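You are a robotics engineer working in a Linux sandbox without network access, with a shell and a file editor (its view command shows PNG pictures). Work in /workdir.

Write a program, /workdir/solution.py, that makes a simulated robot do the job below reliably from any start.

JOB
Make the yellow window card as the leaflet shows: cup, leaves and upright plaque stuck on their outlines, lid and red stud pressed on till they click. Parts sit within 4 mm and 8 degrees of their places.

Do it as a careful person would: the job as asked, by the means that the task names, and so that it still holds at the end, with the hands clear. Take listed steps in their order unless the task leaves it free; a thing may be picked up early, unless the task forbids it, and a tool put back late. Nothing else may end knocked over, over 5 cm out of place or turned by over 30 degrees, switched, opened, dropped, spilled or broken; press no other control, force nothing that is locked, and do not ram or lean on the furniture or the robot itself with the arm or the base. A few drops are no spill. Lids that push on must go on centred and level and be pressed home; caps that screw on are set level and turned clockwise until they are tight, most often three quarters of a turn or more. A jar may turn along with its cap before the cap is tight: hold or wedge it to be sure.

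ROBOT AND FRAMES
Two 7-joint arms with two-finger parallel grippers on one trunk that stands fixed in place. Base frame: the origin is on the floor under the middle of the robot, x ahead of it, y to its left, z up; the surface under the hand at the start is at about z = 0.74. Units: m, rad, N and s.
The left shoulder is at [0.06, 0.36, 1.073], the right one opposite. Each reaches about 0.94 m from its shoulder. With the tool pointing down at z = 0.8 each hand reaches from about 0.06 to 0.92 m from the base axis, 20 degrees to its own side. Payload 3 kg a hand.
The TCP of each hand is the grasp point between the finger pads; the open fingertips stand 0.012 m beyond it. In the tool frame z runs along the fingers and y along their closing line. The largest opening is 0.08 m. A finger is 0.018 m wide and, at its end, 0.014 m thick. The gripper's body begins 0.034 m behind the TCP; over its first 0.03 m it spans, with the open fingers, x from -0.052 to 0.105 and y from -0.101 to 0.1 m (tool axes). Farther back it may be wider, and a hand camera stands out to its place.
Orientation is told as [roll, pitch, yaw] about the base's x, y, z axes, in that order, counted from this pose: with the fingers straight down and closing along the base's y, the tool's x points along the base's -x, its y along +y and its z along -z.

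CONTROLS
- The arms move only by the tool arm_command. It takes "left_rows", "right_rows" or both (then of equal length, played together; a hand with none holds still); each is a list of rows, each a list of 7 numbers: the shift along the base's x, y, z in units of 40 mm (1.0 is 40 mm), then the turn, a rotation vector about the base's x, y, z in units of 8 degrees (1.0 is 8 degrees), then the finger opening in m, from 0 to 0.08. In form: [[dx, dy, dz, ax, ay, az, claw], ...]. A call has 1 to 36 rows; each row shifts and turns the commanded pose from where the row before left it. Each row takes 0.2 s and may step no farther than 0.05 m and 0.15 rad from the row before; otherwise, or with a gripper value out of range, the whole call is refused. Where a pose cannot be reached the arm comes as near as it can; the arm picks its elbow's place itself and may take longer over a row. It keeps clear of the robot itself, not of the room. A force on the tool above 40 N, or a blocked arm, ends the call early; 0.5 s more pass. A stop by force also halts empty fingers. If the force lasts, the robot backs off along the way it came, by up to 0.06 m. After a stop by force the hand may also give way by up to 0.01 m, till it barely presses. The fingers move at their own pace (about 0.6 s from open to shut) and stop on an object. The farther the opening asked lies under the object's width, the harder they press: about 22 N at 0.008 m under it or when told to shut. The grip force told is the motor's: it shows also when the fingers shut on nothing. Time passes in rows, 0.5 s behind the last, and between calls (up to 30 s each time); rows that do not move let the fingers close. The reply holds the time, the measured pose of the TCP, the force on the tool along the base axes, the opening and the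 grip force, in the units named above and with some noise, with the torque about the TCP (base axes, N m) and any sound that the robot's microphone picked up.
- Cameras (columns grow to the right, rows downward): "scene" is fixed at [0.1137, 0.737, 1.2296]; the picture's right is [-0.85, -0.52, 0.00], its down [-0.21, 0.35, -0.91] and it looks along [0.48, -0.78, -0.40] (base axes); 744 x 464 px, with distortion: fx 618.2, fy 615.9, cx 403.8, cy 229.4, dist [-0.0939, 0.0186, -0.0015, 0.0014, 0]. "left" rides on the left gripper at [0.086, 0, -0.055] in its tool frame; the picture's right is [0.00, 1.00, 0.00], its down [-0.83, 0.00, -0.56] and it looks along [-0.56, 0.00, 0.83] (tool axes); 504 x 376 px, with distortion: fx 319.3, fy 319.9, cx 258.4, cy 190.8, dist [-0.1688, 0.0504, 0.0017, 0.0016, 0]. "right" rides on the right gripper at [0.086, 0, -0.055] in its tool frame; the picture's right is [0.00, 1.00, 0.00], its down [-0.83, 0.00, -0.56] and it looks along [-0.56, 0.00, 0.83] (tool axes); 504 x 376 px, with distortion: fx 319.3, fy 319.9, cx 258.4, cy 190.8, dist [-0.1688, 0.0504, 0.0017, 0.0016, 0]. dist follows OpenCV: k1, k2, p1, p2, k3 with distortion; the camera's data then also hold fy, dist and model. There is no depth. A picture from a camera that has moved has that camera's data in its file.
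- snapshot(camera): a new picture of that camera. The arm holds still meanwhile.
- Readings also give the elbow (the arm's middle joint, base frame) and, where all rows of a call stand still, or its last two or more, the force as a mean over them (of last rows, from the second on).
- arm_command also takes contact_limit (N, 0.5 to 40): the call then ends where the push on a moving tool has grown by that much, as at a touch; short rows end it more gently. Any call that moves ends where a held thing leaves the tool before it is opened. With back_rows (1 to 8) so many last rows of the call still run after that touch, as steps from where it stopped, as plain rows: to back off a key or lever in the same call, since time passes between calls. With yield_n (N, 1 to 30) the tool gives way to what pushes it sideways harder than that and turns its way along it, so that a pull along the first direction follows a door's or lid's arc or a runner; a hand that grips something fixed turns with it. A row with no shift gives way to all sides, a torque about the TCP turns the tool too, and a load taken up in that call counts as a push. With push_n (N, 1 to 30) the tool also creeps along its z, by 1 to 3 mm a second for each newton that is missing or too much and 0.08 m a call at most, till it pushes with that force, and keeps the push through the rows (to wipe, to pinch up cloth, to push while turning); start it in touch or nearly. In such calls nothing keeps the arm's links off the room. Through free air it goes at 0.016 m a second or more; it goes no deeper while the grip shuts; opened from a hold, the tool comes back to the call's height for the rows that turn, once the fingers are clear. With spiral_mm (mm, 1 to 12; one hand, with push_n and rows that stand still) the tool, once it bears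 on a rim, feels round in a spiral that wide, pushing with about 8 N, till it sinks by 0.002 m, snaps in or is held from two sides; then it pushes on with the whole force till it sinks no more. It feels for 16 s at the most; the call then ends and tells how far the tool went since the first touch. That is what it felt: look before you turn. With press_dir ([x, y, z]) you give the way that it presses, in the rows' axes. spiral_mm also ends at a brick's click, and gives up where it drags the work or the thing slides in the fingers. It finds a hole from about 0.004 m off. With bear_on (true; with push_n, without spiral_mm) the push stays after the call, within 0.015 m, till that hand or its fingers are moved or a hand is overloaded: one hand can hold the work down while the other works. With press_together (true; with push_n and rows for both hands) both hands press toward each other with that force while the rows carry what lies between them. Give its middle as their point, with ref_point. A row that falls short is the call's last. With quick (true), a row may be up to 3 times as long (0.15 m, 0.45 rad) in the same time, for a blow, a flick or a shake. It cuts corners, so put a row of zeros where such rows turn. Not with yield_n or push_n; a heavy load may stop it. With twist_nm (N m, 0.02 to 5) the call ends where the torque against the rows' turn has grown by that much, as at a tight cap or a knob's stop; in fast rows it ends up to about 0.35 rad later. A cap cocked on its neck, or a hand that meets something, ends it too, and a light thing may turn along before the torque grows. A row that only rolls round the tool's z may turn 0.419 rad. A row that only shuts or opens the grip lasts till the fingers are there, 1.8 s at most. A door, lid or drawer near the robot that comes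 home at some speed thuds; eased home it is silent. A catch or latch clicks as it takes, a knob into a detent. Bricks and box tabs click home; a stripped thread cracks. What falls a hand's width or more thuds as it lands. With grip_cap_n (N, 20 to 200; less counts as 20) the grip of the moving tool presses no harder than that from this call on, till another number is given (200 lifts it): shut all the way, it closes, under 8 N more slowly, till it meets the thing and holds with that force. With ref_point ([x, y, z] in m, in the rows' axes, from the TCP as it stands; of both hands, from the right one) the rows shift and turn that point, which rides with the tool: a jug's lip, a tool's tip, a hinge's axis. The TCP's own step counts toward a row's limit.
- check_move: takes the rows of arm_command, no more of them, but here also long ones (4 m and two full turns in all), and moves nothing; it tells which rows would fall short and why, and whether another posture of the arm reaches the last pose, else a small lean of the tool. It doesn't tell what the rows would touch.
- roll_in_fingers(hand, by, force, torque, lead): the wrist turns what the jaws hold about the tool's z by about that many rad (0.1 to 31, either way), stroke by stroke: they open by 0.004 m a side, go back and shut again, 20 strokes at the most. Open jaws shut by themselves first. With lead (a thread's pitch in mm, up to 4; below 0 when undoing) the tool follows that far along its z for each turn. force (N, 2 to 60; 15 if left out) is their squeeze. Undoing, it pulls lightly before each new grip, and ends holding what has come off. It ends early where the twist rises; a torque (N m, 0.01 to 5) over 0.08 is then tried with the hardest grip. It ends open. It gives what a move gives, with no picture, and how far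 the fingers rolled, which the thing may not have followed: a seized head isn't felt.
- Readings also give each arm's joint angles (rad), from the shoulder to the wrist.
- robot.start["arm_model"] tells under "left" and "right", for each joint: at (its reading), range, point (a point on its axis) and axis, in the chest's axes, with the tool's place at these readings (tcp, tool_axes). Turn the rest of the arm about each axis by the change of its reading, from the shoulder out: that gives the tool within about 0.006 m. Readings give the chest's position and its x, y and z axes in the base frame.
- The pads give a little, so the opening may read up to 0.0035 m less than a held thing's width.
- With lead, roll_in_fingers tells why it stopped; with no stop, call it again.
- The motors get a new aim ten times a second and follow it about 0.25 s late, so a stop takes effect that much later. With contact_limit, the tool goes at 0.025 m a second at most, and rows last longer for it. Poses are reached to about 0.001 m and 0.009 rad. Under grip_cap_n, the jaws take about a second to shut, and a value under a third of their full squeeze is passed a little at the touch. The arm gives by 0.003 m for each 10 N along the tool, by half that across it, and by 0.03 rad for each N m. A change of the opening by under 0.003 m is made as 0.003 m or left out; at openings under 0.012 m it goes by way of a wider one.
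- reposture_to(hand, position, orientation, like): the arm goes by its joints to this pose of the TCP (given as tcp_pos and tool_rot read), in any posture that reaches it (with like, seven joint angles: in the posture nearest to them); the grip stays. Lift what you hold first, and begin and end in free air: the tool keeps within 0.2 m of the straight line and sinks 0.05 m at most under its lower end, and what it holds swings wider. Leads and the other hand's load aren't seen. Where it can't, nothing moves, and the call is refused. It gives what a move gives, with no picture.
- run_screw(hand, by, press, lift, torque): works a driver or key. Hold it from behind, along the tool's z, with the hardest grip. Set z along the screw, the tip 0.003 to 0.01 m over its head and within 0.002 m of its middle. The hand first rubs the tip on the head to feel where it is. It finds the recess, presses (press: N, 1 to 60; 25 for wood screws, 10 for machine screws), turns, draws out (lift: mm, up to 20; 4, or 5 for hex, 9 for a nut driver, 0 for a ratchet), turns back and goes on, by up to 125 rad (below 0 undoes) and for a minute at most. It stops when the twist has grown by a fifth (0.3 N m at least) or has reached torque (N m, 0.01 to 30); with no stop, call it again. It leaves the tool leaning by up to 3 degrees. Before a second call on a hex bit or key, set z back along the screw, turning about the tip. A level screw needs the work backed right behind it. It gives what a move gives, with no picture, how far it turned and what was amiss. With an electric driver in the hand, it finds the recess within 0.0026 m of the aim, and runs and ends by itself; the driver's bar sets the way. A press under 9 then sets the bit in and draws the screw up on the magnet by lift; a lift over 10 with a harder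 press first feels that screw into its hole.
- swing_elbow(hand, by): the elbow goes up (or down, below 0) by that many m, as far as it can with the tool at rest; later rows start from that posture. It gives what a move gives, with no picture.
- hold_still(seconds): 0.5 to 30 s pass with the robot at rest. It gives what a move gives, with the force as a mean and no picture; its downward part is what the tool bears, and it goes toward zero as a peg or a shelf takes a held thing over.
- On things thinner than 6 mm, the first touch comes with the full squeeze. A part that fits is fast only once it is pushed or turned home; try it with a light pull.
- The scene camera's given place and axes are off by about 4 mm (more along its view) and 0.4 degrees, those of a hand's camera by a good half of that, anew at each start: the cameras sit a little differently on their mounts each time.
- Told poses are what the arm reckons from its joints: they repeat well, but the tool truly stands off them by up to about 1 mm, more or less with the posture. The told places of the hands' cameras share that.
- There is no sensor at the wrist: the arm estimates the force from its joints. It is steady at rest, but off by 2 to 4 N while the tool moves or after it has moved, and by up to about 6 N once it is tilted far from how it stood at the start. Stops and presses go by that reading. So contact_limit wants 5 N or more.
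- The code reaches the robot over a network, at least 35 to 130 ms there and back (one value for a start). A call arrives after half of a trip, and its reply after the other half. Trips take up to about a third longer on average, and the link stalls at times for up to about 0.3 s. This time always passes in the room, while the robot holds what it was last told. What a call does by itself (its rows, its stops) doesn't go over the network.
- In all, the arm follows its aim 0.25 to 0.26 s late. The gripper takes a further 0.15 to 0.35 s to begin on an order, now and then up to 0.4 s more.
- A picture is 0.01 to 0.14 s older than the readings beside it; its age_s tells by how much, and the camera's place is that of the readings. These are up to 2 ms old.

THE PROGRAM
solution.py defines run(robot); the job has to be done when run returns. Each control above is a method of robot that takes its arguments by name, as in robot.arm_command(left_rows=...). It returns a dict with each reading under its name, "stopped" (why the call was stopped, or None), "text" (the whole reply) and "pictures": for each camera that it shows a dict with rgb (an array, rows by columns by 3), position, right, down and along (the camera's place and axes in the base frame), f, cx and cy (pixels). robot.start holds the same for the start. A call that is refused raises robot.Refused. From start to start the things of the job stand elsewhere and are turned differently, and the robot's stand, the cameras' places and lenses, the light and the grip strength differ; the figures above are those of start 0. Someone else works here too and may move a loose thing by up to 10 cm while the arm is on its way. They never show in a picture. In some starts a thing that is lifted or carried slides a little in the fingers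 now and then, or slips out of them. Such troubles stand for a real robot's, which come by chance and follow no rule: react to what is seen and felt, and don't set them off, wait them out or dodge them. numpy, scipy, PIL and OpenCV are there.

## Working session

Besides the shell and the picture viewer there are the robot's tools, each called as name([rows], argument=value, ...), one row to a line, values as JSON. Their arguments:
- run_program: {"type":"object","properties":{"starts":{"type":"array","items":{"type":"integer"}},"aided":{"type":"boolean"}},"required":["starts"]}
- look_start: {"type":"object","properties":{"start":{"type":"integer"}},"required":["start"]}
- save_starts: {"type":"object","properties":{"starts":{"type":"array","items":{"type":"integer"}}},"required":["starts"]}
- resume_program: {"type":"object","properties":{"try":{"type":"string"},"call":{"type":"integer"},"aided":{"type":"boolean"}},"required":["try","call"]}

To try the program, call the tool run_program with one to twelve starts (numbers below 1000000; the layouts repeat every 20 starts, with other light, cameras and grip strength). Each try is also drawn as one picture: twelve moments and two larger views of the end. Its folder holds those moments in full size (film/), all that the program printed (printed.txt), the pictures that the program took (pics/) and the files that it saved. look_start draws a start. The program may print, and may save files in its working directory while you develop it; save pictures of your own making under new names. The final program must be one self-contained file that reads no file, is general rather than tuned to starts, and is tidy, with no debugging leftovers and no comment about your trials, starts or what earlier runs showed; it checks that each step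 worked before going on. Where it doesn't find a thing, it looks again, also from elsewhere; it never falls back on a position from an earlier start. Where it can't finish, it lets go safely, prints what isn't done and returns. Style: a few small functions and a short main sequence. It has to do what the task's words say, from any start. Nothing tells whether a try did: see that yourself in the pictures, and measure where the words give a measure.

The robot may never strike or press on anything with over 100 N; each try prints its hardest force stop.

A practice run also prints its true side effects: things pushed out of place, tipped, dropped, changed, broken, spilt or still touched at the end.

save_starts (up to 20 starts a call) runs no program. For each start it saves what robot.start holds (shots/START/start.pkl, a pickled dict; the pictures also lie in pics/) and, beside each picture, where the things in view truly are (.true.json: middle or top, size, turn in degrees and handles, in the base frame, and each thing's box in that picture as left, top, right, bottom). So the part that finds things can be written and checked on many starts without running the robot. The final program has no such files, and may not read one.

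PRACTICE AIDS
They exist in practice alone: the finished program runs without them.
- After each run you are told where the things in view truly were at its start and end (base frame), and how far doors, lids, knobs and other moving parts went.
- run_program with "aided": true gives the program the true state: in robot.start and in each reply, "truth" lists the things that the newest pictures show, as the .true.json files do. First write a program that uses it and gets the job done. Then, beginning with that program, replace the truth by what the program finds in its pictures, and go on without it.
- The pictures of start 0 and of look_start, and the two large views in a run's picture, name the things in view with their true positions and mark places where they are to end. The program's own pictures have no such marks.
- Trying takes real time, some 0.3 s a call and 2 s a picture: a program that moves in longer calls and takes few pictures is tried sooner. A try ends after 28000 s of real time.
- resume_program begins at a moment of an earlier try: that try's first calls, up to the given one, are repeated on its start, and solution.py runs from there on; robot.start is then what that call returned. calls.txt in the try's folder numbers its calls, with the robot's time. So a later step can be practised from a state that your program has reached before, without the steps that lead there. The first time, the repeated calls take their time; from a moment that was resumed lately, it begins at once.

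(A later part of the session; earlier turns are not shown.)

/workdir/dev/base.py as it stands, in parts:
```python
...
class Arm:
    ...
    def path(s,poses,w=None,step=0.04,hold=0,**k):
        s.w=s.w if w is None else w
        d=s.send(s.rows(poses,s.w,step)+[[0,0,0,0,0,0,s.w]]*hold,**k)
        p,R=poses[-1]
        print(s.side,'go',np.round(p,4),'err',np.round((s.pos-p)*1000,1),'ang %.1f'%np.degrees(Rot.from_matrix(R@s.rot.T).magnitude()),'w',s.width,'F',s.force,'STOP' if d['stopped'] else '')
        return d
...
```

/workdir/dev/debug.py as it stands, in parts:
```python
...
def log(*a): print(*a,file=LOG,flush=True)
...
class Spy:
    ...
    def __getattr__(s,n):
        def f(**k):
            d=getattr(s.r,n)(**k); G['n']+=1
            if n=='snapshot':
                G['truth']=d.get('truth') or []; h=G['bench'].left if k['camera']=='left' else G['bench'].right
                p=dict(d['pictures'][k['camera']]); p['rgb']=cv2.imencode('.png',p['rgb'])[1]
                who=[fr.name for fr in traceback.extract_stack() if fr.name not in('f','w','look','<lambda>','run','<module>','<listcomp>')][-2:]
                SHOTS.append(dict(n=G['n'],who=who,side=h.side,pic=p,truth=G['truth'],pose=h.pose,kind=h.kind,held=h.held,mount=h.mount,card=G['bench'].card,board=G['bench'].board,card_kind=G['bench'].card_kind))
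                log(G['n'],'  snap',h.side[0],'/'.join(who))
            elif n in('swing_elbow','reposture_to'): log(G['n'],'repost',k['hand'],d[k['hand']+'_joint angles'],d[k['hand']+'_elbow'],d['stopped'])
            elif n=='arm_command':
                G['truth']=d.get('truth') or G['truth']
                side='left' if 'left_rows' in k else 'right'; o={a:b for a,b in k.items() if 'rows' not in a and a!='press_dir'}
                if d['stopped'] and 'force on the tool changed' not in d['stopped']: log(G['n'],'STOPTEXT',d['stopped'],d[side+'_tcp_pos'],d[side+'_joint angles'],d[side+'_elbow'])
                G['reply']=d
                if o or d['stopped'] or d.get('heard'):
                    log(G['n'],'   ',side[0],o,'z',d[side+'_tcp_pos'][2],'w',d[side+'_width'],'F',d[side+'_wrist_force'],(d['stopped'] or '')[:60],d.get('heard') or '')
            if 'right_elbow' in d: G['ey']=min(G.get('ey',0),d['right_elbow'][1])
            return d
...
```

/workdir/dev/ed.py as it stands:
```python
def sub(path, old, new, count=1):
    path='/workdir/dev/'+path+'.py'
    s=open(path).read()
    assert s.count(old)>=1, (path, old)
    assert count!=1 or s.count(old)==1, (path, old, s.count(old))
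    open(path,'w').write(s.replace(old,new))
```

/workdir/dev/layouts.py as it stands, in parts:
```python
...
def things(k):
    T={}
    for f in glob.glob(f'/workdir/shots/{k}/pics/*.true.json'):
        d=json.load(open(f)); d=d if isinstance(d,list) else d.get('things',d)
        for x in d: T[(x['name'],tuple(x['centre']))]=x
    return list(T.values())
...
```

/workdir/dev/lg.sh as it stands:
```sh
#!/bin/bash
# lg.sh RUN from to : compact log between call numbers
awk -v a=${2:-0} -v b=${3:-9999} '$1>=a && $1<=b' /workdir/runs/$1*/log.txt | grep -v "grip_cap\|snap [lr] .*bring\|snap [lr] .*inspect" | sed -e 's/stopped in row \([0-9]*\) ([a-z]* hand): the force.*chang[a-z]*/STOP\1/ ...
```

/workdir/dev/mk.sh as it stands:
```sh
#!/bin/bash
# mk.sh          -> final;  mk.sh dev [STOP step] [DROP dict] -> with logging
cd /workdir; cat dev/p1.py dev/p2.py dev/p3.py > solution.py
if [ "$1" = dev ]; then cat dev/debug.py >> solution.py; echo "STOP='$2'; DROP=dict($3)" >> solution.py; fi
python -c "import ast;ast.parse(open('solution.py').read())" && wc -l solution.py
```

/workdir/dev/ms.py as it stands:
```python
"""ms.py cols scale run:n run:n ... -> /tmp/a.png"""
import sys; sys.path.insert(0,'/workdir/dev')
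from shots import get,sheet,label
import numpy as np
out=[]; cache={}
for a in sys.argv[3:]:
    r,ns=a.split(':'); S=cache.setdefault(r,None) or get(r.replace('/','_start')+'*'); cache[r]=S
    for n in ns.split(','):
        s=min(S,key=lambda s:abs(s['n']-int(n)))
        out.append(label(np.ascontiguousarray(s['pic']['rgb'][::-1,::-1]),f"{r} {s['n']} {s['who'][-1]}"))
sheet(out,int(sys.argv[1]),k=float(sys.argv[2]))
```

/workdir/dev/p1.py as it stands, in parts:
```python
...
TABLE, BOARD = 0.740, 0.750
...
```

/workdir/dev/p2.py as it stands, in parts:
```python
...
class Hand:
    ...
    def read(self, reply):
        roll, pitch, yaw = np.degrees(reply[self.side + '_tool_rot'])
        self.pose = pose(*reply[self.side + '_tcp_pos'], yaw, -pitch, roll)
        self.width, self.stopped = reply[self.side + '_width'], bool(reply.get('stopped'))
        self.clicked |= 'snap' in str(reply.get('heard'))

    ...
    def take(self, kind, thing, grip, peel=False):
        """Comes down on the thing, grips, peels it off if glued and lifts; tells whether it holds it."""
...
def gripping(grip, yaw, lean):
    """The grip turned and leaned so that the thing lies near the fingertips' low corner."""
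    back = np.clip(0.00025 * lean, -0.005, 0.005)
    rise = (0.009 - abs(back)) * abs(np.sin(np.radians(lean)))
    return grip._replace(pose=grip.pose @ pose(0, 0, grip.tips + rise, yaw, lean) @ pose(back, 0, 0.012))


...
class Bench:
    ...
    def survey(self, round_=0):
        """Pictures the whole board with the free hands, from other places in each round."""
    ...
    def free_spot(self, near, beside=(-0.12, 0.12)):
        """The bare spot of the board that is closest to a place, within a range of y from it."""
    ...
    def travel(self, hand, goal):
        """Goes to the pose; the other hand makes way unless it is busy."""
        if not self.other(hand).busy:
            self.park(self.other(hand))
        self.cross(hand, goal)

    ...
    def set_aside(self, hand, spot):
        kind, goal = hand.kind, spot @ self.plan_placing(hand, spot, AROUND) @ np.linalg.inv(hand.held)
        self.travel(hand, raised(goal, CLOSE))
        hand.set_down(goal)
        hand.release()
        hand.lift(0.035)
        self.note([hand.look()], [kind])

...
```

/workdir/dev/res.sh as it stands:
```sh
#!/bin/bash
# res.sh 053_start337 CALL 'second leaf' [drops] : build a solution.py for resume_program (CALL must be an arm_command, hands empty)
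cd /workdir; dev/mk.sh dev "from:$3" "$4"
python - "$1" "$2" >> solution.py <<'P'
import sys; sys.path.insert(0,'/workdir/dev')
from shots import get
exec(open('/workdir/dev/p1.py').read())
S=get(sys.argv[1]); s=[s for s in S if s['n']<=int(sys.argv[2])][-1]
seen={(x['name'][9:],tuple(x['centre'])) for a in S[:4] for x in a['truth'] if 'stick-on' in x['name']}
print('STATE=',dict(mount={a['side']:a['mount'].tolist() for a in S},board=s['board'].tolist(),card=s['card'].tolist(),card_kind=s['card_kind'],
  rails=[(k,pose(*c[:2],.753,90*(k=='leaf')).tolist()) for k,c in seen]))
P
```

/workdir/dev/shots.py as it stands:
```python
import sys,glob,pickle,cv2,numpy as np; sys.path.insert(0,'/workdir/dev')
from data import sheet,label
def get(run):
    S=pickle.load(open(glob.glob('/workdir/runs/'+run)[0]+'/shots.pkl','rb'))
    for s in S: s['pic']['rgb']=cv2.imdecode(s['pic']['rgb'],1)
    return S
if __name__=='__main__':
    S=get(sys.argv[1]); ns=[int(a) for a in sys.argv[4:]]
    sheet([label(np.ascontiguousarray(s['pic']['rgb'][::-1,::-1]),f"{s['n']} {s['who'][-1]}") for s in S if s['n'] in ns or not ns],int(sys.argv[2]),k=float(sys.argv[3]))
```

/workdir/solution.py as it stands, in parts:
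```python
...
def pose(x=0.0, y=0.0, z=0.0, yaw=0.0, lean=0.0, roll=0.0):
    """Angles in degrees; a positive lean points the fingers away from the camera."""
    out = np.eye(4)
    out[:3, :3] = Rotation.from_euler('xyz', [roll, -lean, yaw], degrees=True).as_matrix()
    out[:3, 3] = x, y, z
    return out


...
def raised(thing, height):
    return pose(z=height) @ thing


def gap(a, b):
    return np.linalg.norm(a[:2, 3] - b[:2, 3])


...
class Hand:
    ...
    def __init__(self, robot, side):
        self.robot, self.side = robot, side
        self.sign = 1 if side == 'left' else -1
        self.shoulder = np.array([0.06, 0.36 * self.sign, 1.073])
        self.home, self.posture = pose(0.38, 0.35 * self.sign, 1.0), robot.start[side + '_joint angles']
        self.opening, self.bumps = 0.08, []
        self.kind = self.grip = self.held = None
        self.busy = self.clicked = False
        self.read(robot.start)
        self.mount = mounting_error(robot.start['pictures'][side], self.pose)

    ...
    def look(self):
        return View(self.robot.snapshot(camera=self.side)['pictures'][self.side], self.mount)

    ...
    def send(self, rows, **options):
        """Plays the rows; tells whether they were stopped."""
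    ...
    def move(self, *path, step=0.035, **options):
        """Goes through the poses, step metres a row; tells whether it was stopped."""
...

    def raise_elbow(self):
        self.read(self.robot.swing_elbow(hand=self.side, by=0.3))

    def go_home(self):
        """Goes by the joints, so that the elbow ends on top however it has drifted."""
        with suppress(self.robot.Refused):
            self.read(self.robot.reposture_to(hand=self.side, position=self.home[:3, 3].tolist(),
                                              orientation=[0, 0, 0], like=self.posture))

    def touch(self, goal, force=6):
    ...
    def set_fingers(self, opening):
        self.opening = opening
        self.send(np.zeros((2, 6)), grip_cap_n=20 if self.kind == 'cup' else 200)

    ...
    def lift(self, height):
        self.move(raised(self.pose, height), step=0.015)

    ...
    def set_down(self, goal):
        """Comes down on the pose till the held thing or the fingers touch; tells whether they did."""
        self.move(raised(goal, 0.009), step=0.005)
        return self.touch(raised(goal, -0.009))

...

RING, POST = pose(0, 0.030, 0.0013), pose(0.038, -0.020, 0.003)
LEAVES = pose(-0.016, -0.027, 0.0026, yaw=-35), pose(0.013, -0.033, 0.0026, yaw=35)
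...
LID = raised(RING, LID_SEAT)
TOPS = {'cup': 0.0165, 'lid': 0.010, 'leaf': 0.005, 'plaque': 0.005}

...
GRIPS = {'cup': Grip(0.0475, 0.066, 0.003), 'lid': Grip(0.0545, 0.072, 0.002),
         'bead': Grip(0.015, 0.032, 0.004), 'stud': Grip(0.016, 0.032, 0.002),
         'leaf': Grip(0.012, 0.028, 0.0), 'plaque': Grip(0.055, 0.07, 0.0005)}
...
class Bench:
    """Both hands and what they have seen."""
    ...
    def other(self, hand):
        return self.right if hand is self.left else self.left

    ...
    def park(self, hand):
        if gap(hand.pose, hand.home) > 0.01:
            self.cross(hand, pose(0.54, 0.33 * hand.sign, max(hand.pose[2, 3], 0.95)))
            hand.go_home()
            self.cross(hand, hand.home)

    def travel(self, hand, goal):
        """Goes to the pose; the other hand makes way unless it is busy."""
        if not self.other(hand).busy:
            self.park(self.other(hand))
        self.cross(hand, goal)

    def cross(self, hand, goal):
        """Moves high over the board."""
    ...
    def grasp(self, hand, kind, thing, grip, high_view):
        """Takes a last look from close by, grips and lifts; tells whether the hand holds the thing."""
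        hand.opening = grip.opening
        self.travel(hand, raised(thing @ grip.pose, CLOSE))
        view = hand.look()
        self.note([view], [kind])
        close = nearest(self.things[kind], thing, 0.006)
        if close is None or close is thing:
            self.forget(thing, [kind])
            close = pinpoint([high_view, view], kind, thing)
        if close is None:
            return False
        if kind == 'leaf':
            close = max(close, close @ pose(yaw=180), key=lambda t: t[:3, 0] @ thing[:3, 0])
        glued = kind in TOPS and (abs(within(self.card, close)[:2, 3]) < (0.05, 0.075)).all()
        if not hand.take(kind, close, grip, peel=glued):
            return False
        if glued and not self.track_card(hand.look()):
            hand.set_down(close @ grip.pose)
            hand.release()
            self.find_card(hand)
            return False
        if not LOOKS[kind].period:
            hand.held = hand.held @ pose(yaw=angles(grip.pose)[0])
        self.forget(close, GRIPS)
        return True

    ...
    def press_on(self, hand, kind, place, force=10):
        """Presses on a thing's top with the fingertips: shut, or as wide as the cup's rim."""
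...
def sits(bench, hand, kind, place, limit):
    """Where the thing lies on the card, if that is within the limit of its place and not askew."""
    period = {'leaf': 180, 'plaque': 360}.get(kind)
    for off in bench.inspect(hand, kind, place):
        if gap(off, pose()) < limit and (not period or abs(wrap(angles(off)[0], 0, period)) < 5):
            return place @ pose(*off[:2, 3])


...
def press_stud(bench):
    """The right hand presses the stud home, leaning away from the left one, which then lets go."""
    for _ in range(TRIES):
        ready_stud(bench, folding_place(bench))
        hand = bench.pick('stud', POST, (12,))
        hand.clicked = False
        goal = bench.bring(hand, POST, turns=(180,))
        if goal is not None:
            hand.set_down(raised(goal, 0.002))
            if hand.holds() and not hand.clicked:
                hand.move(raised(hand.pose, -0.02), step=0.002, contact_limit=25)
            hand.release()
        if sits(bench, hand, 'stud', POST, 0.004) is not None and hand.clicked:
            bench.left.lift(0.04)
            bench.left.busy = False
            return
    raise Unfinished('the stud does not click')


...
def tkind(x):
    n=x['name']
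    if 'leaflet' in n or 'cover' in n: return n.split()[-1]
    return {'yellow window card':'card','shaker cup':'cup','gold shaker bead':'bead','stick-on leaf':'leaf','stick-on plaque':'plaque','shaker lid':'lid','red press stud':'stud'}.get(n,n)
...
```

```bash
cd /workdir
for f in runs/0{52,53,66,67,68}_*/log.txt; do awk '/=== step stud/{s=1} /=== step first/{s=0} s&&/check_hold True stud/{h=$8$9$10} s&&/contact_limit.: (6|25)/{printf "%s%s ",$6,($0~/snap/?"*":"")} s&&/inspect stud/{printf "| %s %s %s; ",$5,$6,$8} END{print ""}' $f | sed "s|^|$(echo $f | cut -c6-17) |"; done | sed 's/\[0.0//g' | awk 'NR%2==0 || /;.*;/' | cut -c1-150; python dev/ms.py 3 0.8 068/386:214,223,227
```

```text
052_start321 0.7703 0.7676* | [-0.8 -0.2 0.0; 
052_start323 0.7705 0.7672* | [-0.8 0.0 -0.1; 
052_start325 0.7704 0.7669* | [-0.8 -0.0 -0.3; 
052_start327 0.7707 0.7673* | [-0.8 -0.1 -0.2; 
052_start329 0.7732 0.7671* | [-0.9 -0.1 -0.1; 
052_start331 0.7706 0.7693* | [-1.0 -0.1 -0.2; 
053_start333 0.7703 0.7671* | [-0.9 -0.2 -0.1; 
053_start335 
053_start337 0.7701 0.7688* | [-0.9 -0.1 0.0; 
053_start339 0.7727 0.767* | [-0.9 -0.1 -0.2; 
053_start341 0.77 0.7674* | [-0.9 -0.0 -0.1; 
053_start343 0.7702 0.7672* | [-0.8 0.0 -0.0; 
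066_start361 0.7677 0.7664* | [-0.9 -0.2 -0.3; 
066_start363 0.7705 0.7664* | [-0.8 -0.2 0.0; 
066_start365 0.7709 0.767* | [-0.8 -0.1 -0.0; 
066_start367 0.7702 0.7671* | [-0.8 -0.0 0.0; 
066_start368 |   ; 0.7646 0.7731 0.7665 | [-1.9 0.0 -0.0; 0.7647 |   ; 0.7733 0.7691* | [-0.9 -0.2 -0.0; 
066_start369 0.7702 0.7665* | [-0.8 -0.1 -0.2; 
066_start371 0.7697 0.767* | [-0.8 -0.1 -0.0; 
067_start361 0.7678 0.7661* | [-0.8 -0.1 0.0; 
067_start367 0.7702 0.7671* | [-0.8 -0.1 0.0; 
068_start373 0.7702 0.7683* | [-0.8 -0.1 -0.0; 
068_start375 0.7704 0.7691* | [-0.8 -0.1 -0.0; 
068_start376 |   ; 0.7703 0.7682* | [-0.9 -0.1 0.1; 
068_start377 0.77 0.7666* | [-0.8 -0.1 0.0; 
068_start379 0.7697 0.7663* | [-0.8 -0.1 -0.0; 
068_start383 0.7701 0.7677* | [-0.8 -0.0 -0.1; 
068_start386 |   ; 0.7734 0.7683 | [-1.6 -0.5 -0.0; 
```

View /tmp/a.png

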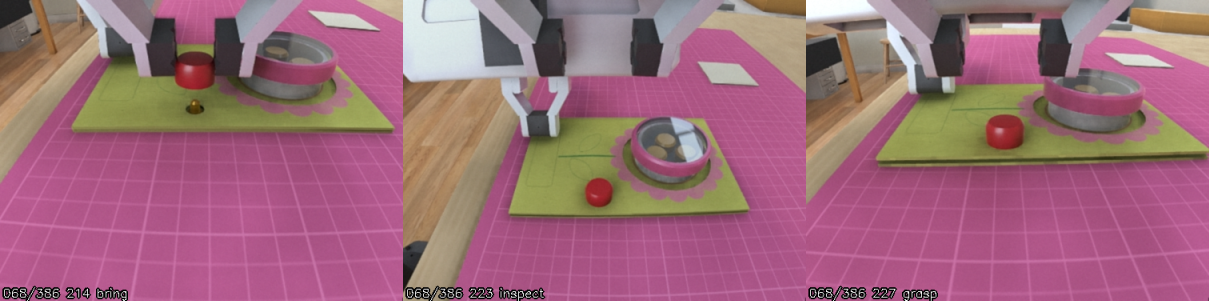

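```bash
cd /workdir; python - <<'P'
import glob,re,numpy as np
R=[]
for f in sorted(glob.glob('runs/0[56][2-8]_*/log.txt')):
    L=open(f).read().split('\n'); on=False
    for i,l in enumerate(L):
        if '=== step' in l: on='stud' in l
        if on and "contact_limit': 25" in l:
            h=[x for x in L[:i] if 'check_hold True stud' in x][-1]; c=[x for x in L[:i] if 'track_card True' in x][-1]
            try: a,b=(np.array(re.search(r'Terr\[(.*?)\]',x).group(1).split(),float) for x in (h,c))
            except: continue
            R.append((*(b-a)[:2],b[1],b[2],a[1],'snap' in l,float(L[i-1].split(' z ')[1].split()[0])))
R=np.array(R); print(len(R),R.mean(0).round(2),R.std(0).round(2))
print(R[np.argsort(R[:,1])][:10].round(4)); print(R[np.argsort(R[:,1])][-4:].round(4))
P
```

```text
56 [-0.06 -1.19 -1.13  1.06  0.06  0.96  0.77] [0.51 0.81 1.02 0.88 0.92 0.19 0.  ]
[[-0.5    -3.8    -3.9     2.4    -0.1     0.      0.7731]
 [ 0.2    -3.4    -1.6     1.2     1.8     1.      0.7727]
 [ 0.1    -2.8    -1.7     2.6     1.1     0.      0.7734]
 [ 0.9    -2.3     0.8     1.7     3.1     1.      0.7701]
 [ 0.6    -2.1    -1.2     1.4     0.9     1.      0.7732]
 [ 0.1    -2.     -2.      0.1     0.      1.      0.7697]
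 [ 0.4    -2.     -1.3     1.3     0.7     1.      0.7709]
 [ 0.1    -2.     -2.6     1.6    -0.6     1.      0.77  ]
 [-0.5    -2.     -1.3     1.4     0.7     1.      0.7708]
 [-2.3    -1.9    -2.7     1.2    -0.8     1.      0.7733]]
[[-0.1     0.1     0.1     1.5     0.      1.      0.7704]
 [-0.5     0.2    -0.8     1.2    -1.      1.      0.7707]
 [ 0.4     0.2     0.1    -3.1    -0.1     1.      0.7678]
 [ 0.6     0.3     0.3    -2.8     0.      1.      0.7677]]
```

```bash
cd /workdir; python - <<'P'
import sys,re; sys.path.insert(0,'dev')
from ed import sub
sub('p2','''        self.home, self.posture = pose(0.38, 0.35 * self.sign, 1.0), robot.start[side + '_joint angles']
''','''        self.home, self.ready = pose(0.38, 0.35 * self.sign, 1.0), pose(0.57, 0.33 * self.sign, 0.95)
''')
sub('p2','''    def go_home(self):
        """Goes by the joints, so that the elbow ends on top however it has drifted."""
        with suppress(self.robot.Refused):
            self.read(self.robot.reposture_to(hand=self.side, position=self.home[:3, 3].tolist(),
                                              orientation=[0, 0, 0], like=self.posture))
''','''    def swing_to(self, goal):
        """Goes to an upright pose by the joints, so that the elbow ends on top however it has drifted."""
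        with suppress(self.robot.Refused):
            self.read(self.robot.reposture_to(hand=self.side, position=goal[:3, 3].tolist(),
                                              orientation=[0, 0, 0], like=[0, 0.1, 0, 2.3, 0, 0.7, 0]))
''')
sub('p2','''        if gap(hand.pose, hand.home) > 0.01:
            self.cross(hand, pose(0.54, 0.33 * hand.sign, max(hand.pose[2, 3], 0.95)))
            hand.go_home()
            self.cross(hand, hand.home)
''','''        if not hand.parked():
            self.cross(hand, hand.ready)
            hand.swing_to(hand.home)
            self.cross(hand, hand.home)
''')
sub('p2','''            self.park(self.other(hand))
''','''            self.park(self.other(hand))
        if hand.parked():
            hand.swing_to(hand.ready)
''')
sub('p2','''    def raise_elbow(self):''','''    def parked(self):
        return gap(self.pose, self.home) < 0.01

    def raise_elbow(self):''')
sub('p2','pose(0.038, -0.020, 0.003)','pose(0.037, -0.020, 0.003)')
sub('p2',"TOPS = {'cup': 0.0165, 'lid': 0.010,","TOPS = {'cup': 0.0165, 'lid': 0.010, 'stud': 0.009,")
sub('p2',"glued = kind in TOPS and","glued = kind not in ('bead', 'stud') and")
sub('p3','''        if sits(bench, hand, 'stud', POST, 0.004) is not None and hand.clicked:
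''','''        lies = sits(bench, hand, 'stud', POST, 0.004)
        if lies is not None and not hand.clicked:
            bench.press_on(hand, 'stud', lies, 30)
        if lies is not None and hand.clicked:
''')
s=open('dev/debug.py').read()
s=s.replace("            if 'right_elbow' in d:","""            for sd in 'left','right':
                j=d.get(sd+'_joint angles')
                if j and n=='arm_command' and (abs(j[0])>1.3 or (sd=='right' and d['right_elbow'][1]<-.44)) and G.get('flip'+sd,-99)<G['n']-20: G['flip'+sd]=G['n']; log(G['n'],'FLIP',sd,j,d[sd+'_elbow'],d[sd+'_tcp_pos'])
            if 'right_elbow' in d:""")
open('dev/debug.py','w').write(s)
P
sed -n 218,224p runs/068_start386/calls.txt; dev/res.sh 068_start386 223 stud; cat >> solution.py <<'P'
def run(robot):
    global mounting_error
    mounting_error=lambda side,_: np.array(STATE['mount'][side]); robot.start['pictures']={'left':'left','right':'right'}
    b=Bench(Spy(robot)); b.board,b.card,b.card_kind=np.array(STATE['board']),np.array(STATE['card']),STATE['card_kind']; b.rails=[]
    b.left.busy=True; h=b.right; h.opening=h.width
    lies=sits(b,h,'stud',POST,.004); print(b.press_on(h,'stud',lies,30),h.clicked); sits(b,h,'stud',POST,.004); b.left.lift(.04)
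P
```

```text
218 351.2 s arm_command
219 352.7 s arm_command
220 353.9 s arm_command
221 355.3 s arm_command
222 356.7 s arm_command
223 356.8 s snapshot
224 358.7 s arm_command
1308 solution.py
```

resume_program(try="068_start386", call=222, aided=true)

```text
start 386: the program ran to its end; ended at 371 s after 10 calls; force stops 0; side effects: none; picture: runs/069_start386/film.png
truly, at the start (base frame, m): yellow window card middle [0.72, -0.135, 0.754], turned -90.0 degrees; shaker cup middle [0.57, 0.109, 0.758], turned 20.0 degrees; gold shaker bead middle [0.636, 0.131, 0.754], turned -84.0 degrees; gold shaker bead middle [0.588, -0.069, 0.754], turned -112.0 degrees; gold shaker bead middle [0.617, -0.102, 0.754], turned 75.0 degrees; stick-on leaf middle [0.78, -0.285, 0.761], turned -90.0 degrees; stick-on leaf middle [0.78, -0.355, 0.761], turned -90.0 degrees; stick-on plaque middle [0.7, -0.32, 0.761], turned -90.0 degrees; shaker lid middle [0.798, 0.078, 0.756], turned 171.0 degrees; red press stud middle [0.749, -0.211, 0.755], turned -138.0 degrees; yellow window card cover middle [0.711, -0.036, 0.76], turned to 11.0 degrees (shut 180.0, open 0.0); pink project board middle [0.69, -0.085, 0.749], turned -90.0 degrees
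truly, at the end (base frame, m): yellow window card middle [0.624, -0.04, 0.754], turned -89.0 degrees; shaker cup middle [0.655, -0.039, 0.76], turned 20.0 degrees; gold shaker bead middle [0.654, -0.031, 0.759], turned -73.0 degrees; gold shaker bead middle [0.644, -0.045, 0.759], turned -110.0 degrees; gold shaker bead middle [0.666, -0.044, 0.759], turned 74.0 degrees; stick-on leaf middle [0.78, -0.285, 0.761], turned -90.0 degrees; stick-on leaf middle [0.78, -0.355, 0.761], turned -90.0 degrees; stick-on plaque middle [0.7, -0.32, 0.761], turned -90.0 degrees; shaker lid middle [0.655, -0.039, 0.766], turned 142.0 degrees; red press stud middle [0.605, -0.077, 0.758], turned 15.0 degrees; yellow window card cover middle [0.616, -0.04, 0.753], turned to 179.7 degrees (shut 180.0, open 0.0); pink project board middle [0.69, -0.085, 0.749], turned -90.0 degrees; window card leaflet middle [0.984, -0.108, 0.873], turned -87.0 degrees
truly, parts that move: yellow window card cover turns from 180 (shut) to 0 (open) degrees: 11 at the start, 11 to 180.1 on the way, 179.7 at the end
True True
```

```bash
cd /workdir; sed -n 56,64p runs/068_start385/calls.txt | tr '\n' ';'; cat > dev/t_bead.py <<'P'
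def run(robot):
    global mounting_error
    mounting_error=lambda side,_: np.array(STATE['mount'][side]); robot.start['pictures']={'left':'left','right':'right'}
    b=Bench(Spy(robot)); b.board,b.card,b.card_kind=np.array(STATE['board']),np.array(STATE['card']),STATE['card_kind']; b.rails=[]
    h=b.left; h.opening=0; h.kind='bead'; h.grip=GRIPS['bead']
    def rep(t):
        c=[x for x in G['truth'] if tkind(x)=='cup'][0]; x=min((x for x in G['truth'] if tkind(x)=='bead'),key=lambda x:np.linalg.norm(np.subtract(x['centre'],c['centre'])))
        print(t,np.subtract(x['centre'],c['centre'])*1000,x['tilt'],'tcp',(h.pose[:3,3]-c['centre'])*1000,h.width,G['reply']['left_wrist_force'])
    h.send(np.zeros((1,6))); h.look(); rep('touch')
    d=-b.card[:2,0]
    TEST(h,d,rep)
def TEST(h,d,rep):
    h.move(pose(*0.004*d,0.001)@h.pose,step=.002); rep('out')
    h.lift(.001); rep('lift'); w=h.width
    for o in .0035,.012: h.set_fingers(w+o); rep('open')
    h.lift(.04); rep('up')
P
dev/res.sh 068_start385 58 beads; cat dev/t_bead.py >> solution.py
```

```text
56 84.7 s snapshot;57 86.0 s arm_command;58 88.8 s arm_command;59 90.2 s arm_command;60 91.2 s arm_command;61 92.7 s arm_command;62 94.0 s arm_command;63 95.4 s arm_command;64 96.6 s arm_command;1308 solution.py
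```

resume_program(try="068_start385", call=58, aided=true)

```text
start 385: the program ran to its end; ended at 97 s after 7 calls; force stops 0; side effects: none; picture: runs/070_start385/film.png
truly, at the start (base frame, m): yellow window card middle [0.713, 0.065, 0.754], turned -107.0 degrees; shaker cup middle [0.559, 0.142, 0.758], turned 95.0 degrees; gold shaker bead middle [0.676, 0.322, 0.754], turned -46.0 degrees; gold shaker bead middle [0.604, 0.231, 0.754], turned -7.0 degrees; gold shaker bead middle [0.727, 0.431, 0.754], turned 29.0 degrees; stick-on leaf middle [0.78, -0.135, 0.761], turned -90.0 degrees; stick-on leaf middle [0.78, -0.205, 0.761], turned -90.0 degrees; stick-on plaque middle [0.7, -0.17, 0.761], turned -90.0 degrees; shaker lid middle [0.755, 0.281, 0.757], turned -90.0 degrees; red press stud middle [0.785, -0.287, 0.755], turned 100.0 degrees; yellow window card cover middle [0.734, 0.163, 0.76], turned to 11.0 degrees (shut 180.0, open 0.0); pink project board middle [0.69, 0.065, 0.749], turned -90.0 degrees
truly, at the end (base frame, m): yellow window card middle [0.714, 0.065, 0.754], turned -107.0 degrees; shaker cup middle [0.742, 0.057, 0.76], turned 98.0 degrees; gold shaker bead middle [0.676, 0.322, 0.754], turned -46.0 degrees; gold shaker bead middle [0.745, 0.068, 0.759], turned -3.0 degrees; gold shaker bead middle [0.727, 0.431, 0.754], turned 29.0 degrees; stick-on leaf middle [0.78, -0.135, 0.761], turned -90.0 degrees; stick-on leaf middle [0.78, -0.205, 0.761], turned -90.0 degrees; stick-on plaque middle [0.7, -0.17, 0.761], turned -90.0 degrees; shaker lid middle [0.755, 0.281, 0.757], turned -90.0 degrees; red press stud middle [0.785, -0.287, 0.755], turned 100.0 degrees; pink project board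 middle [0.69, 0.065, 0.749], turned -90.0 degrees; yellow window card cover middle [0.734, 0.162, 0.76], turned to 11.0 degrees (shut 180.0, open 0.0); window card leaflet middle [0.998, 0.019, 0.873], turned -91.0 degrees
truly, parts that move: yellow window card cover turns from 180 (shut) to 0 (open) degrees: 11 at the start, 11 to 11 on the way, 11 at the end
touch [3. 7. 9.] 1 tcp [ 3.   7.3 20.9] 0.0141 [-1.1, 0.4, -0.5]
out [ 3. 11.  9.] 1 tcp [ 4.  11.3 21. ] 0.0141 [-0.6, 0.1, -0.6]
lift [ 3. 11. 10.] 1 tcp [ 4.  11.3 22.1] 0.0141 [-0.1, 0.6, -0.6]
open [ 3. 11. -1.] 0 tcp [ 4.  11.3 22.1] 0.0172 [0.0, 0.7, -0.6]
open [ 3. 11. -1.] 0 tcp [ 4.  11.3 22.1] 0.0262 [0.0, 0.7, -0.6]
up [ 3. 11. -1.] 0 tcp [ 4.3 11.2 61.5] 0.0262 [0.6, 0.3, -0.6]
```

```bash
cd /workdir; cat > dev/t_bead.py <<'P'
def run(robot):
    global mounting_error
    mounting_error=lambda side,_: np.array(STATE['mount'][side]); robot.start['pictures']={'left':'left','right':'right'}
    b=Bench(Spy(robot)); b.board,b.card,b.card_kind=np.array(STATE['board']),np.array(STATE['card']),STATE['card_kind']; b.rails=[]
    h=min(b.hands,key=lambda h:h.pose[2,3]); h.opening=0
    def rep(t):
        c=[x for x in G['truth'] if tkind(x)=='cup'][0]
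        print(t,c['centre'],[(np.round(np.subtract(x['centre'],c['centre'])*1000).tolist(),x['tilt'],x['yaw']) for x in G['truth'] if tkind(x)=='bead' and np.linalg.norm(np.subtract(x['centre'],c['centre']))<.04],h.pose[2,3],G['reply'][h.side+'_wrist_force'])
    h.lift(.02); h.look(); rep('start')
    rim=pose(*(b.card@raised(RING,TOPS['cup']+.012))[:3,3])
    h.move(raised(rim@pose(.029),.015)); h.set_down(rim@pose(.029)); rep('touch'); rim[2,3]=h.pose[2,3]+.0017
    h.move(rim@pose(.034),step=.008)
    for x,y in (-34,0),(0,38),(0,-38),(-34,0),(34,0),(0,-38),(0,38):
        if x==0 and h.pose[0,3]-rim[0,3]>.02 or x==0 and h.pose[0,3]-rim[0,3]<-.02 or y==0 and abs(h.pose[1,3]-rim[1,3])>.02:
            h.move(raised(h.pose,.005),raised(rim@pose(x/1000,y/1000),.005),rim@pose(x/1000,y/1000),step=.02)
        else: h.move(rim@pose(x/1000,y/1000),step=.008); rep((x,y))
P
sed -n 84,86p runs/068_start385/calls.txt | tr '\n' ';'; dev/res.sh 068_start385 86 beads; cat dev/t_bead.py >> solution.py
```

```text
84 124.1 s arm_command;85 125.4 s arm_command;86 125.5 s snapshot;1308 solution.py
```

resume_program(try="068_start385", call=85, aided=true)

```text
start 385: the program ran to its end; ended at 150 s after 13 calls; force stops 0; side effects: none; picture: runs/071_start385/film.png
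truly, at the start (base frame, m): yellow window card middle [0.713, 0.065, 0.754], turned -107.0 degrees; shaker cup middle [0.559, 0.142, 0.758], turned 95.0 degrees; gold shaker bead middle [0.676, 0.322, 0.754], turned -46.0 degrees; gold shaker bead middle [0.604, 0.231, 0.754], turned -7.0 degrees; gold shaker bead middle [0.727, 0.431, 0.754], turned 29.0 degrees; stick-on leaf middle [0.78, -0.135, 0.761], turned -90.0 degrees; stick-on leaf middle [0.78, -0.205, 0.761], turned -90.0 degrees; stick-on plaque middle [0.7, -0.17, 0.761], turned -90.0 degrees; shaker lid middle [0.755, 0.281, 0.757], turned -90.0 degrees; red press stud middle [0.785, -0.287, 0.755], turned 100.0 degrees; yellow window card cover middle [0.734, 0.163, 0.76], turned to 11.0 degrees (shut 180.0, open 0.0); pink project board middle [0.69, 0.065, 0.749], turned -90.0 degrees
truly, at the end (base frame, m): yellow window card middle [0.682, 0.059, 0.754], turned -110.0 degrees; shaker cup middle [0.711, 0.049, 0.76], turned 95.0 degrees; gold shaker bead middle [0.702, 0.043, 0.763], turned -49.0 degrees; gold shaker bead middle [0.711, 0.056, 0.763], turned -3.0 degrees; gold shaker bead middle [0.727, 0.431, 0.754], turned 29.0 degrees; stick-on leaf middle [0.78, -0.135, 0.761], turned -90.0 degrees; stick-on leaf middle [0.78, -0.205, 0.761], turned -90.0 degrees; stick-on plaque middle [0.7, -0.17, 0.761], turned -90.0 degrees; shaker lid middle [0.755, 0.281, 0.757], turned -90.0 degrees; red press stud middle [0.785, -0.287, 0.755], turned 100.0 degrees; pink project board middle [0.69, 0.065, 0.749], turned -90.0 degrees; yellow window card cover middle [0.708, 0.155, 0.76], turned to 10.9 degrees (shut 180.0, open 0.0); window card leaflet middle [0.998, 0.019, 0.873], turned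 -91.0 degrees
truly, parts that move: yellow window card cover turns from 180 (shut) to 0 (open) degrees: 11 at the start, 10.9 to 11 on the way, 10.9 at the end
start [0.742, 0.057, 0.76] [([-8.0, -6.0, 3.0], 90, -56.0), ([0.0, 5.0, 2.0], 90, -22.0)] 0.8696 [0.1, 1.1, -0.8]
touch [0.743, 0.056, 0.759] [([-8.0, -5.0, 3.0], 90, -56.0), ([-1.0, 6.0, 3.0], 90, -22.0)] 0.7796 [0.2, -0.5, -0.3]
(-34, 0) [0.715, 0.055, 0.759] [([-12.0, -6.0, 4.0], 66, -53.0), ([-8.0, 8.0, 3.0], 90, -18.0)] 0.7832 [1.0, 1.3, 1.7]
(0, -38) [0.711, 0.049, 0.76] [([-9.0, -4.0, 3.0], 90, -55.0), ([-8.0, 9.0, 2.0], 90, -21.0)] 0.781 [0.3, 0.4, -0.7]
(34, 0) [0.711, 0.049, 0.76] [([-9.0, -6.0, 3.0], 90, -49.0), ([0.0, 7.0, 3.0], 90, -3.0)] 0.7806 [-0.9, 0.8, -0.8]
(0, 38) [0.711, 0.049, 0.76] [([-9.0, -6.0, 3.0], 90, -49.0), ([0.0, 7.0, 3.0], 90, -3.0)] 0.7816 [0.0, -1.0, 1.7]
```

```bash
cd /workdir; cat > solution.py <<'P'
import numpy as np
def run(robot):
    def rep(t,d):
        T=d['truth']; c=[x for x in T if x['name']=='shaker cup'][0]
        print(t,[(np.round(np.subtract(x['centre'],c['centre'])*1000).tolist(),x['tilt']) for x in T if 'bead' in x['name'] and np.linalg.norm(np.subtract(x['centre'],c['centre']))<.04],d.get('left_tcp_pos'),d.get('left_width'),d.get('left_wrist_force'))
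    rep('start',robot.start)
    for o in .0176,.026:
        rep('open',robot.arm_command(left_rows=[[0]*6+[o]]*2,grip_cap_n=200))
P
grep -n "^5[789] \|^6[0-2] " runs/068_start385/log.txt | cut -c1-200; ls runs/068_start385
```

```text
44:58     l {'contact_limit': 6} z 0.7799 w 0.0141 F [-1.0, 0.4, -0.3] stopped in row 10 (left hand): the force on the tool changed 
45:61     l {'grip_cap_n': 200} z 0.7821 w 0.0172 F [0.3, -0.4, -0.3]  
46:62     l {'grip_cap_n': 200} z 0.7821 w 0.0262 F [0.4, -0.5, -0.3]  
calls.txt
film
film.png
log.txt
pics
printed.txt
shots.pkl
solution.py
```

resume_program(try="068_start385", call=60, aided=true)

```text
start 385: the program ran to its end; ended at 94 s after 2 calls; force stops 0; side effects: none; picture: runs/072_start385/film.png
truly, at the start (base frame, m): yellow window card middle [0.713, 0.065, 0.754], turned -107.0 degrees; shaker cup middle [0.559, 0.142, 0.758], turned 95.0 degrees; gold shaker bead middle [0.676, 0.322, 0.754], turned -46.0 degrees; gold shaker bead middle [0.604, 0.231, 0.754], turned -7.0 degrees; gold shaker bead middle [0.727, 0.431, 0.754], turned 29.0 degrees; stick-on leaf middle [0.78, -0.135, 0.761], turned -90.0 degrees; stick-on leaf middle [0.78, -0.205, 0.761], turned -90.0 degrees; stick-on plaque middle [0.7, -0.17, 0.761], turned -90.0 degrees; shaker lid middle [0.755, 0.281, 0.757], turned -90.0 degrees; red press stud middle [0.785, -0.287, 0.755], turned 100.0 degrees; yellow window card cover middle [0.734, 0.163, 0.76], turned to 11.0 degrees (shut 180.0, open 0.0); pink project board middle [0.69, 0.065, 0.749], turned -90.0 degrees
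truly, at the end (base frame, m): yellow window card middle [0.714, 0.065, 0.754], turned -107.0 degrees; shaker cup middle [0.742, 0.057, 0.76], turned 98.0 degrees; gold shaker bead middle [0.676, 0.322, 0.754], turned -46.0 degrees; gold shaker bead middle [0.74, 0.06, 0.763], turned -21.0 degrees; gold shaker bead middle [0.727, 0.431, 0.754], turned 29.0 degrees; stick-on leaf middle [0.78, -0.135, 0.761], turned -90.0 degrees; stick-on leaf middle [0.78, -0.205, 0.761], turned -90.0 degrees; stick-on plaque middle [0.7, -0.17, 0.761], turned -90.0 degrees; shaker lid middle [0.755, 0.281, 0.757], turned -90.0 degrees; red press stud middle [0.785, -0.287, 0.755], turned 100.0 degrees; pink project board middle [0.69, 0.065, 0.749], turned -90.0 degrees; yellow window card cover middle [0.734, 0.162, 0.76], turned to 11.0 degrees (shut 180.0, open 0.0); window card leaflet middle [0.998, 0.019, 0.873], turned -91.0 degrees
truly, parts that move: yellow window card cover turns from 180 (shut) to 0 (open) degrees: 11 at the start, 11 to 11 on the way, 11 at the end
start [([3.0, 11.0, 10.0], 1)] [0.7455, 0.0682, 0.7822] 0.0141 [0.4, -0.4, -0.4]
open [([-1.0, 5.0, 4.0], 78)] [0.7455, 0.0682, 0.7822] 0.0172 [0.3, -0.4, -0.3]
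open [([-2.0, 3.0, 3.0], 90)] [0.7455, 0.0682, 0.7822] 0.0262 [0.4, -0.5, -0.3]
```

```bash
cd /workdir; sed -i 's/    for o in .0176,.026:/    for o in 0,0,.0176,.026:/' solution.py; tail -3 solution.py
```

```text
    rep('start',robot.start)
    for o in 0,0,.0176,.026:
        rep('open',robot.arm_command(left_rows=[[0]*6+[o]]*2,grip_cap_n=200))
```

resume_program(try="068_start385", call=60, aided=true)

```text
start 385: the program ran to its end; ended at 96 s after 4 calls; force stops 0; side effects: none; picture: runs/073_start385/film.png
truly, at the start (base frame, m): yellow window card middle [0.713, 0.065, 0.754], turned -107.0 degrees; shaker cup middle [0.559, 0.142, 0.758], turned 95.0 degrees; gold shaker bead middle [0.676, 0.322, 0.754], turned -46.0 degrees; gold shaker bead middle [0.604, 0.231, 0.754], turned -7.0 degrees; gold shaker bead middle [0.727, 0.431, 0.754], turned 29.0 degrees; stick-on leaf middle [0.78, -0.135, 0.761], turned -90.0 degrees; stick-on leaf middle [0.78, -0.205, 0.761], turned -90.0 degrees; stick-on plaque middle [0.7, -0.17, 0.761], turned -90.0 degrees; shaker lid middle [0.755, 0.281, 0.757], turned -90.0 degrees; red press stud middle [0.785, -0.287, 0.755], turned 100.0 degrees; yellow window card cover middle [0.734, 0.163, 0.76], turned to 11.0 degrees (shut 180.0, open 0.0); pink project board middle [0.69, 0.065, 0.749], turned -90.0 degrees
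truly, at the end (base frame, m): yellow window card middle [0.714, 0.065, 0.754], turned -107.0 degrees; shaker cup middle [0.742, 0.057, 0.76], turned 98.0 degrees; gold shaker bead middle [0.676, 0.322, 0.754], turned -46.0 degrees; gold shaker bead middle [0.745, 0.068, 0.759], turned -3.0 degrees; gold shaker bead middle [0.727, 0.431, 0.754], turned 29.0 degrees; stick-on leaf middle [0.78, -0.135, 0.761], turned -90.0 degrees; stick-on leaf middle [0.78, -0.205, 0.761], turned -90.0 degrees; stick-on plaque middle [0.7, -0.17, 0.761], turned -90.0 degrees; shaker lid middle [0.755, 0.281, 0.757], turned -90.0 degrees; red press stud middle [0.785, -0.287, 0.755], turned 100.0 degrees; pink project board middle [0.69, 0.065, 0.749], turned -90.0 degrees; yellow window card cover middle [0.734, 0.162, 0.76], turned to 11.0 degrees (shut 180.0, open 0.0); window card leaflet middle [0.998, 0.019, 0.873], turned -91.0 degrees
truly, parts that move: yellow window card cover turns from 180 (shut) to 0 (open) degrees: 11 at the start, 11 to 11 on the way, 11 at the end
start [([3.0, 11.0, 10.0], 1)] [0.7455, 0.0682, 0.7822] 0.0141 [0.4, -0.4, -0.4]
open [([3.0, 11.0, 10.0], 1)] [0.7454, 0.0682, 0.7821] 0.0141 [0.4, -0.5, -0.4]
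open [([3.0, 11.0, 10.0], 1)] [0.7455, 0.0682, 0.7821] 0.0141 [0.4, -0.5, -0.4]
open [([3.0, 11.0, -1.0], 0)] [0.7455, 0.0682, 0.7821] 0.0172 [0.4, -0.4, -0.3]
open [([3.0, 11.0, -1.0], 0)] [0.7455, 0.0682, 0.7821] 0.0262 [0.4, -0.5, -0.4]
```

```bash
cd /workdir; python - <<'P'
import glob,re,numpy as np
r1=[];n=0;bad=[]
for f in sorted(glob.glob('runs/0[3-6]*/log.txt')):
    if int(f[5:8])<38: continue
    t=open(f).read()
    if 'DROP bead' in t: continue
    L=[l for l in t.split('\n') if 'inspect bead' in l]; seen=0
    for l in L:
        B=re.findall(r'\[(\S+) (\S+) 0.0\]\[.*?\]Terr\[(\S+) (\S+) (\S+)\] yaw\S+ tilt(\d+)',l)
        if len(B)>seen:
            n+=1
            if seen==0: r1.append(np.hypot(float(B[0][0]),float(B[0][1])))
            seen=len(B)
            if any(int(b[5])>10 for b in B): bad.append((f[5:17],seen))
print(n,bad); print(np.histogram(r1,bins=range(0,17))[0])
P
```

```text
205 [('038_start215', 2), ('052_start330', 3), ('068_start373', 1), ('068_start373', 2), ('068_start373', 3), ('068_start375', 3), ('068_start385', 1), ('068_start385', 2), ('068_start385', 3)]
[ 0  0  0  0  1  1  0  3  3 11 14 28 12  4  0  0]
```

```bash
cd /workdir; for r in 068_start373 068_start375 052_start330; do grep "inspect bead" runs/$r/log.txt | sed 's/\[0.0 -0.0 0.0\]//g' | cut -c1-220; grep -o "('bead', \[[^)]*)" runs/$r/log.txt | tr '\n' ' '; echo; done; dev/lg.sh 068_start373 50 68; ls -d runs/0[3-6]* | cut -c6-8 | uniq -c | tr '\n' ' '
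```

```text
59 inspect bead 0.75 
80 inspect bead 0.68 [-6.0 -5.0 0.0]Terr[0.1 0.5 1.3] yaw-28.0 tilt180
101 inspect bead 0.68 [-6.0 -5.0 0.0]Terr[-0.0 0.2 1.4] yaw-28.0 tilt180 [11.0 -1.0 0.0]Terr[0.1 -0.8 1.6] yaw0.0 tilt0
122 inspect bead 0.7 [-6.0 -5.0 0.0]Terr[-0.2 0.4 1.2] yaw-28.0 tilt180 [12.0 -2.0 0.0]Terr[0.7 0.6 1.5] yaw1.0 tilt0 [-2.0 10.0 0.0]Terr[1.4 0.7 1.3] yaw-14.0 tilt0
('bead', [0.666, -0.031, 0.759], 157.0, 0) ('bead', [0.65, -0.027, 0.759], 143.0, 180) ('bead', [0.653, -0.046, 0.759], 171.0, 0) 
65 inspect bead 0.57 [-11.0 -1.0 0.0]Terr[0.7 1.2 1.1] yaw157.0 tilt0
86 inspect bead 0.72 [7.0 -9.0 0.0]Terr[-0.1 1.4 1.2] yaw7.0 tilt0 [-11.0 -1.0 0.0]Terr[0.8 1.5 1.2] yaw157.0 tilt0
109 inspect bead 0.88 [7.0 -9.0 0.0]Terr[0.1 0.5 1.0] yaw7.0 tilt0 [3.0 10.0 0.0]Terr[0.1 0.9 0.9] yaw152.0 tilt180 [-12.0 -1.0 0.0]Terr[0.2 0.9 0.9] yaw157.0 tilt0
('bead', [0.652, -0.024, 0.759], 31.0, 0) ('bead', [0.645, -0.043, 0.759], -119.0, 0) ('bead', [0.664, -0.039, 0.759], 25.0, 180) 
60 inspect bead 0.75 [-11.0 -1.0 0.0]Terr[0.8 0.1 2.0] yaw-32.0 tilt0
82 inspect bead 0.65 [-11.0 -1.0 0.0]Terr[-0.5 -1.3 1.7] yaw-32.0 tilt0 [6.0 -5.0 0.0]Terr[0.3 -0.7 1.9] yaw41.0 tilt0
103 inspect bead 0.68 [4.0 7.0 0.0]Terr[-0.4 -1.7 -1.3] yaw-147.0 tilt45 [-12.0 -2.0 0.0]Terr[-0.4 -0.4 1.5] yaw-35.0 tilt0 [8.0 -6.0 0.0]Terr[0.2 -0.5 1.7] yaw39.0 tilt0
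('bead', [0.655, -0.026, 0.759], -2.0, 0) ('bead', [0.67, -0.041, 0.759], -130.0, 0) ('bead', [0.649, -0.041, 0.759], 66.0, 0) 
50     l c8 z 0.7664 w 0.0319 F [1.3, -0.5, -0.5]  
52 grasp True left bead [750.9 232.3 750.0][0 0 0] grip [ 0. -0.  0.] 
53 STOPTEXT stopped in row 7 (left hand): the held thing left the tool; the commanded pose is now the measured one [0.6534, 0.1067, 0.8192] [017, 0.709, 0.456, 1.81, -0.4
53     l {} z 0.8192 w 0 F [0, 2.1, -0.2] stopped in row 7 (left hand): the held thing left the tool;  
55 repost left [0.096, 0.637, 0.333, 1.824, -0.307, 0.737, 0.602] [0.3072, 0.3089, 1.2811] None
57 check_hold False None [1.0, 1.0, 0.42] [0 0 -16.0][0 0 0] 
59 track_card True 0.84 [668.6 103.0 751.2][100.1 0.6 0.1] Terr[-0.4 0 1.2] yaw100.0
59 inspect bead 0.75 
61   snap l fill_cup/pick
63   snap l pick/grasp
65     l c8 z 0.7664 w 0.0319 F [0, 1.0, 0.1]  
67 grasp True left bead [693.4 149.7 750.0][0 0 0] grip [ 0. -0.  0.] 
      1 030       1 031       1 032       1 033       1 034       1 035       6 036       6 037      12 038      12 039       1 040       8 041       8 042       2 043       2 044       2 045       2 046       2 047       2 048       1 049       3 050       4 051      12 052      12 053       2 054       1 055       1 056       1 057       1 058       1 059       1 060       1 061       1 062      10 063       1 064       1 065      12 066       4 067      12 068       1 069 
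```

```bash
cd /workdir; dev/mk.sh dev; cat > dev/t_kick.py <<'P'
def run(robot):
    b=Bench(Spy(robot)); b.survey(); h=b.left; rng=np.random.default_rng(1)
    spot=b.free_spot(pose(.62,.25,BOARD))
    t=min(b.things['bead'],key=lambda t:gap(t,spot)); g=gripping(GRIPS['bead'],0,0); h.opening=.032
    b.travel(h,raised(t@g.pose,.05)); h.take('bead',t,g); b.set_aside(h,spot); h.opening=.032; h.lift(.03); h.look(); at=spot[:3,3]
    def bead(): return min((x for x in G['truth'] if tkind(x)=='bead'),key=lambda x:np.linalg.norm(np.subtract(x['centre'],at)))
    R={}
    for i in range(12):
      for mode,stages in MODES.items():
        x=bead(); at=np.array(x['centre']); h.opening=.032
        goal=pose(*at[:2]+rng.uniform(-.001,.001,2),BOARD)@g.pose
        h.move(raised(goal,.006),goal,step=.006); h.set_fingers(0)
        h.move(pose(*spot[:2,3],BOARD+.0105)@g.pose,step=.003); h.lift(.001)
        x0=bead(); w=h.width
        if w<.012: continue
        for o in stages: h.set_fingers(o(w))
        x=bead(); R.setdefault(mode,[]).append(f"{np.linalg.norm(np.subtract(x['centre'],x0['centre'])[:2])*1000:.0f}"+('' if x['tilt']==x0['tilt'] or x['tilt']<5 or x['tilt']>175 else f"T{x['tilt']}"))
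    for m,r in R.items(): print(m,' '.join(r))
    print(w)
MODES={'now':[lambda w:w+.0035,lambda w:w+.012],'soft':[lambda w:.015,lambda w:.019,lambda w:.026],'wide':[lambda w:w+.012]}
P
cat dev/t_kick.py >> solution.py
```

```text
1308 solution.py
```

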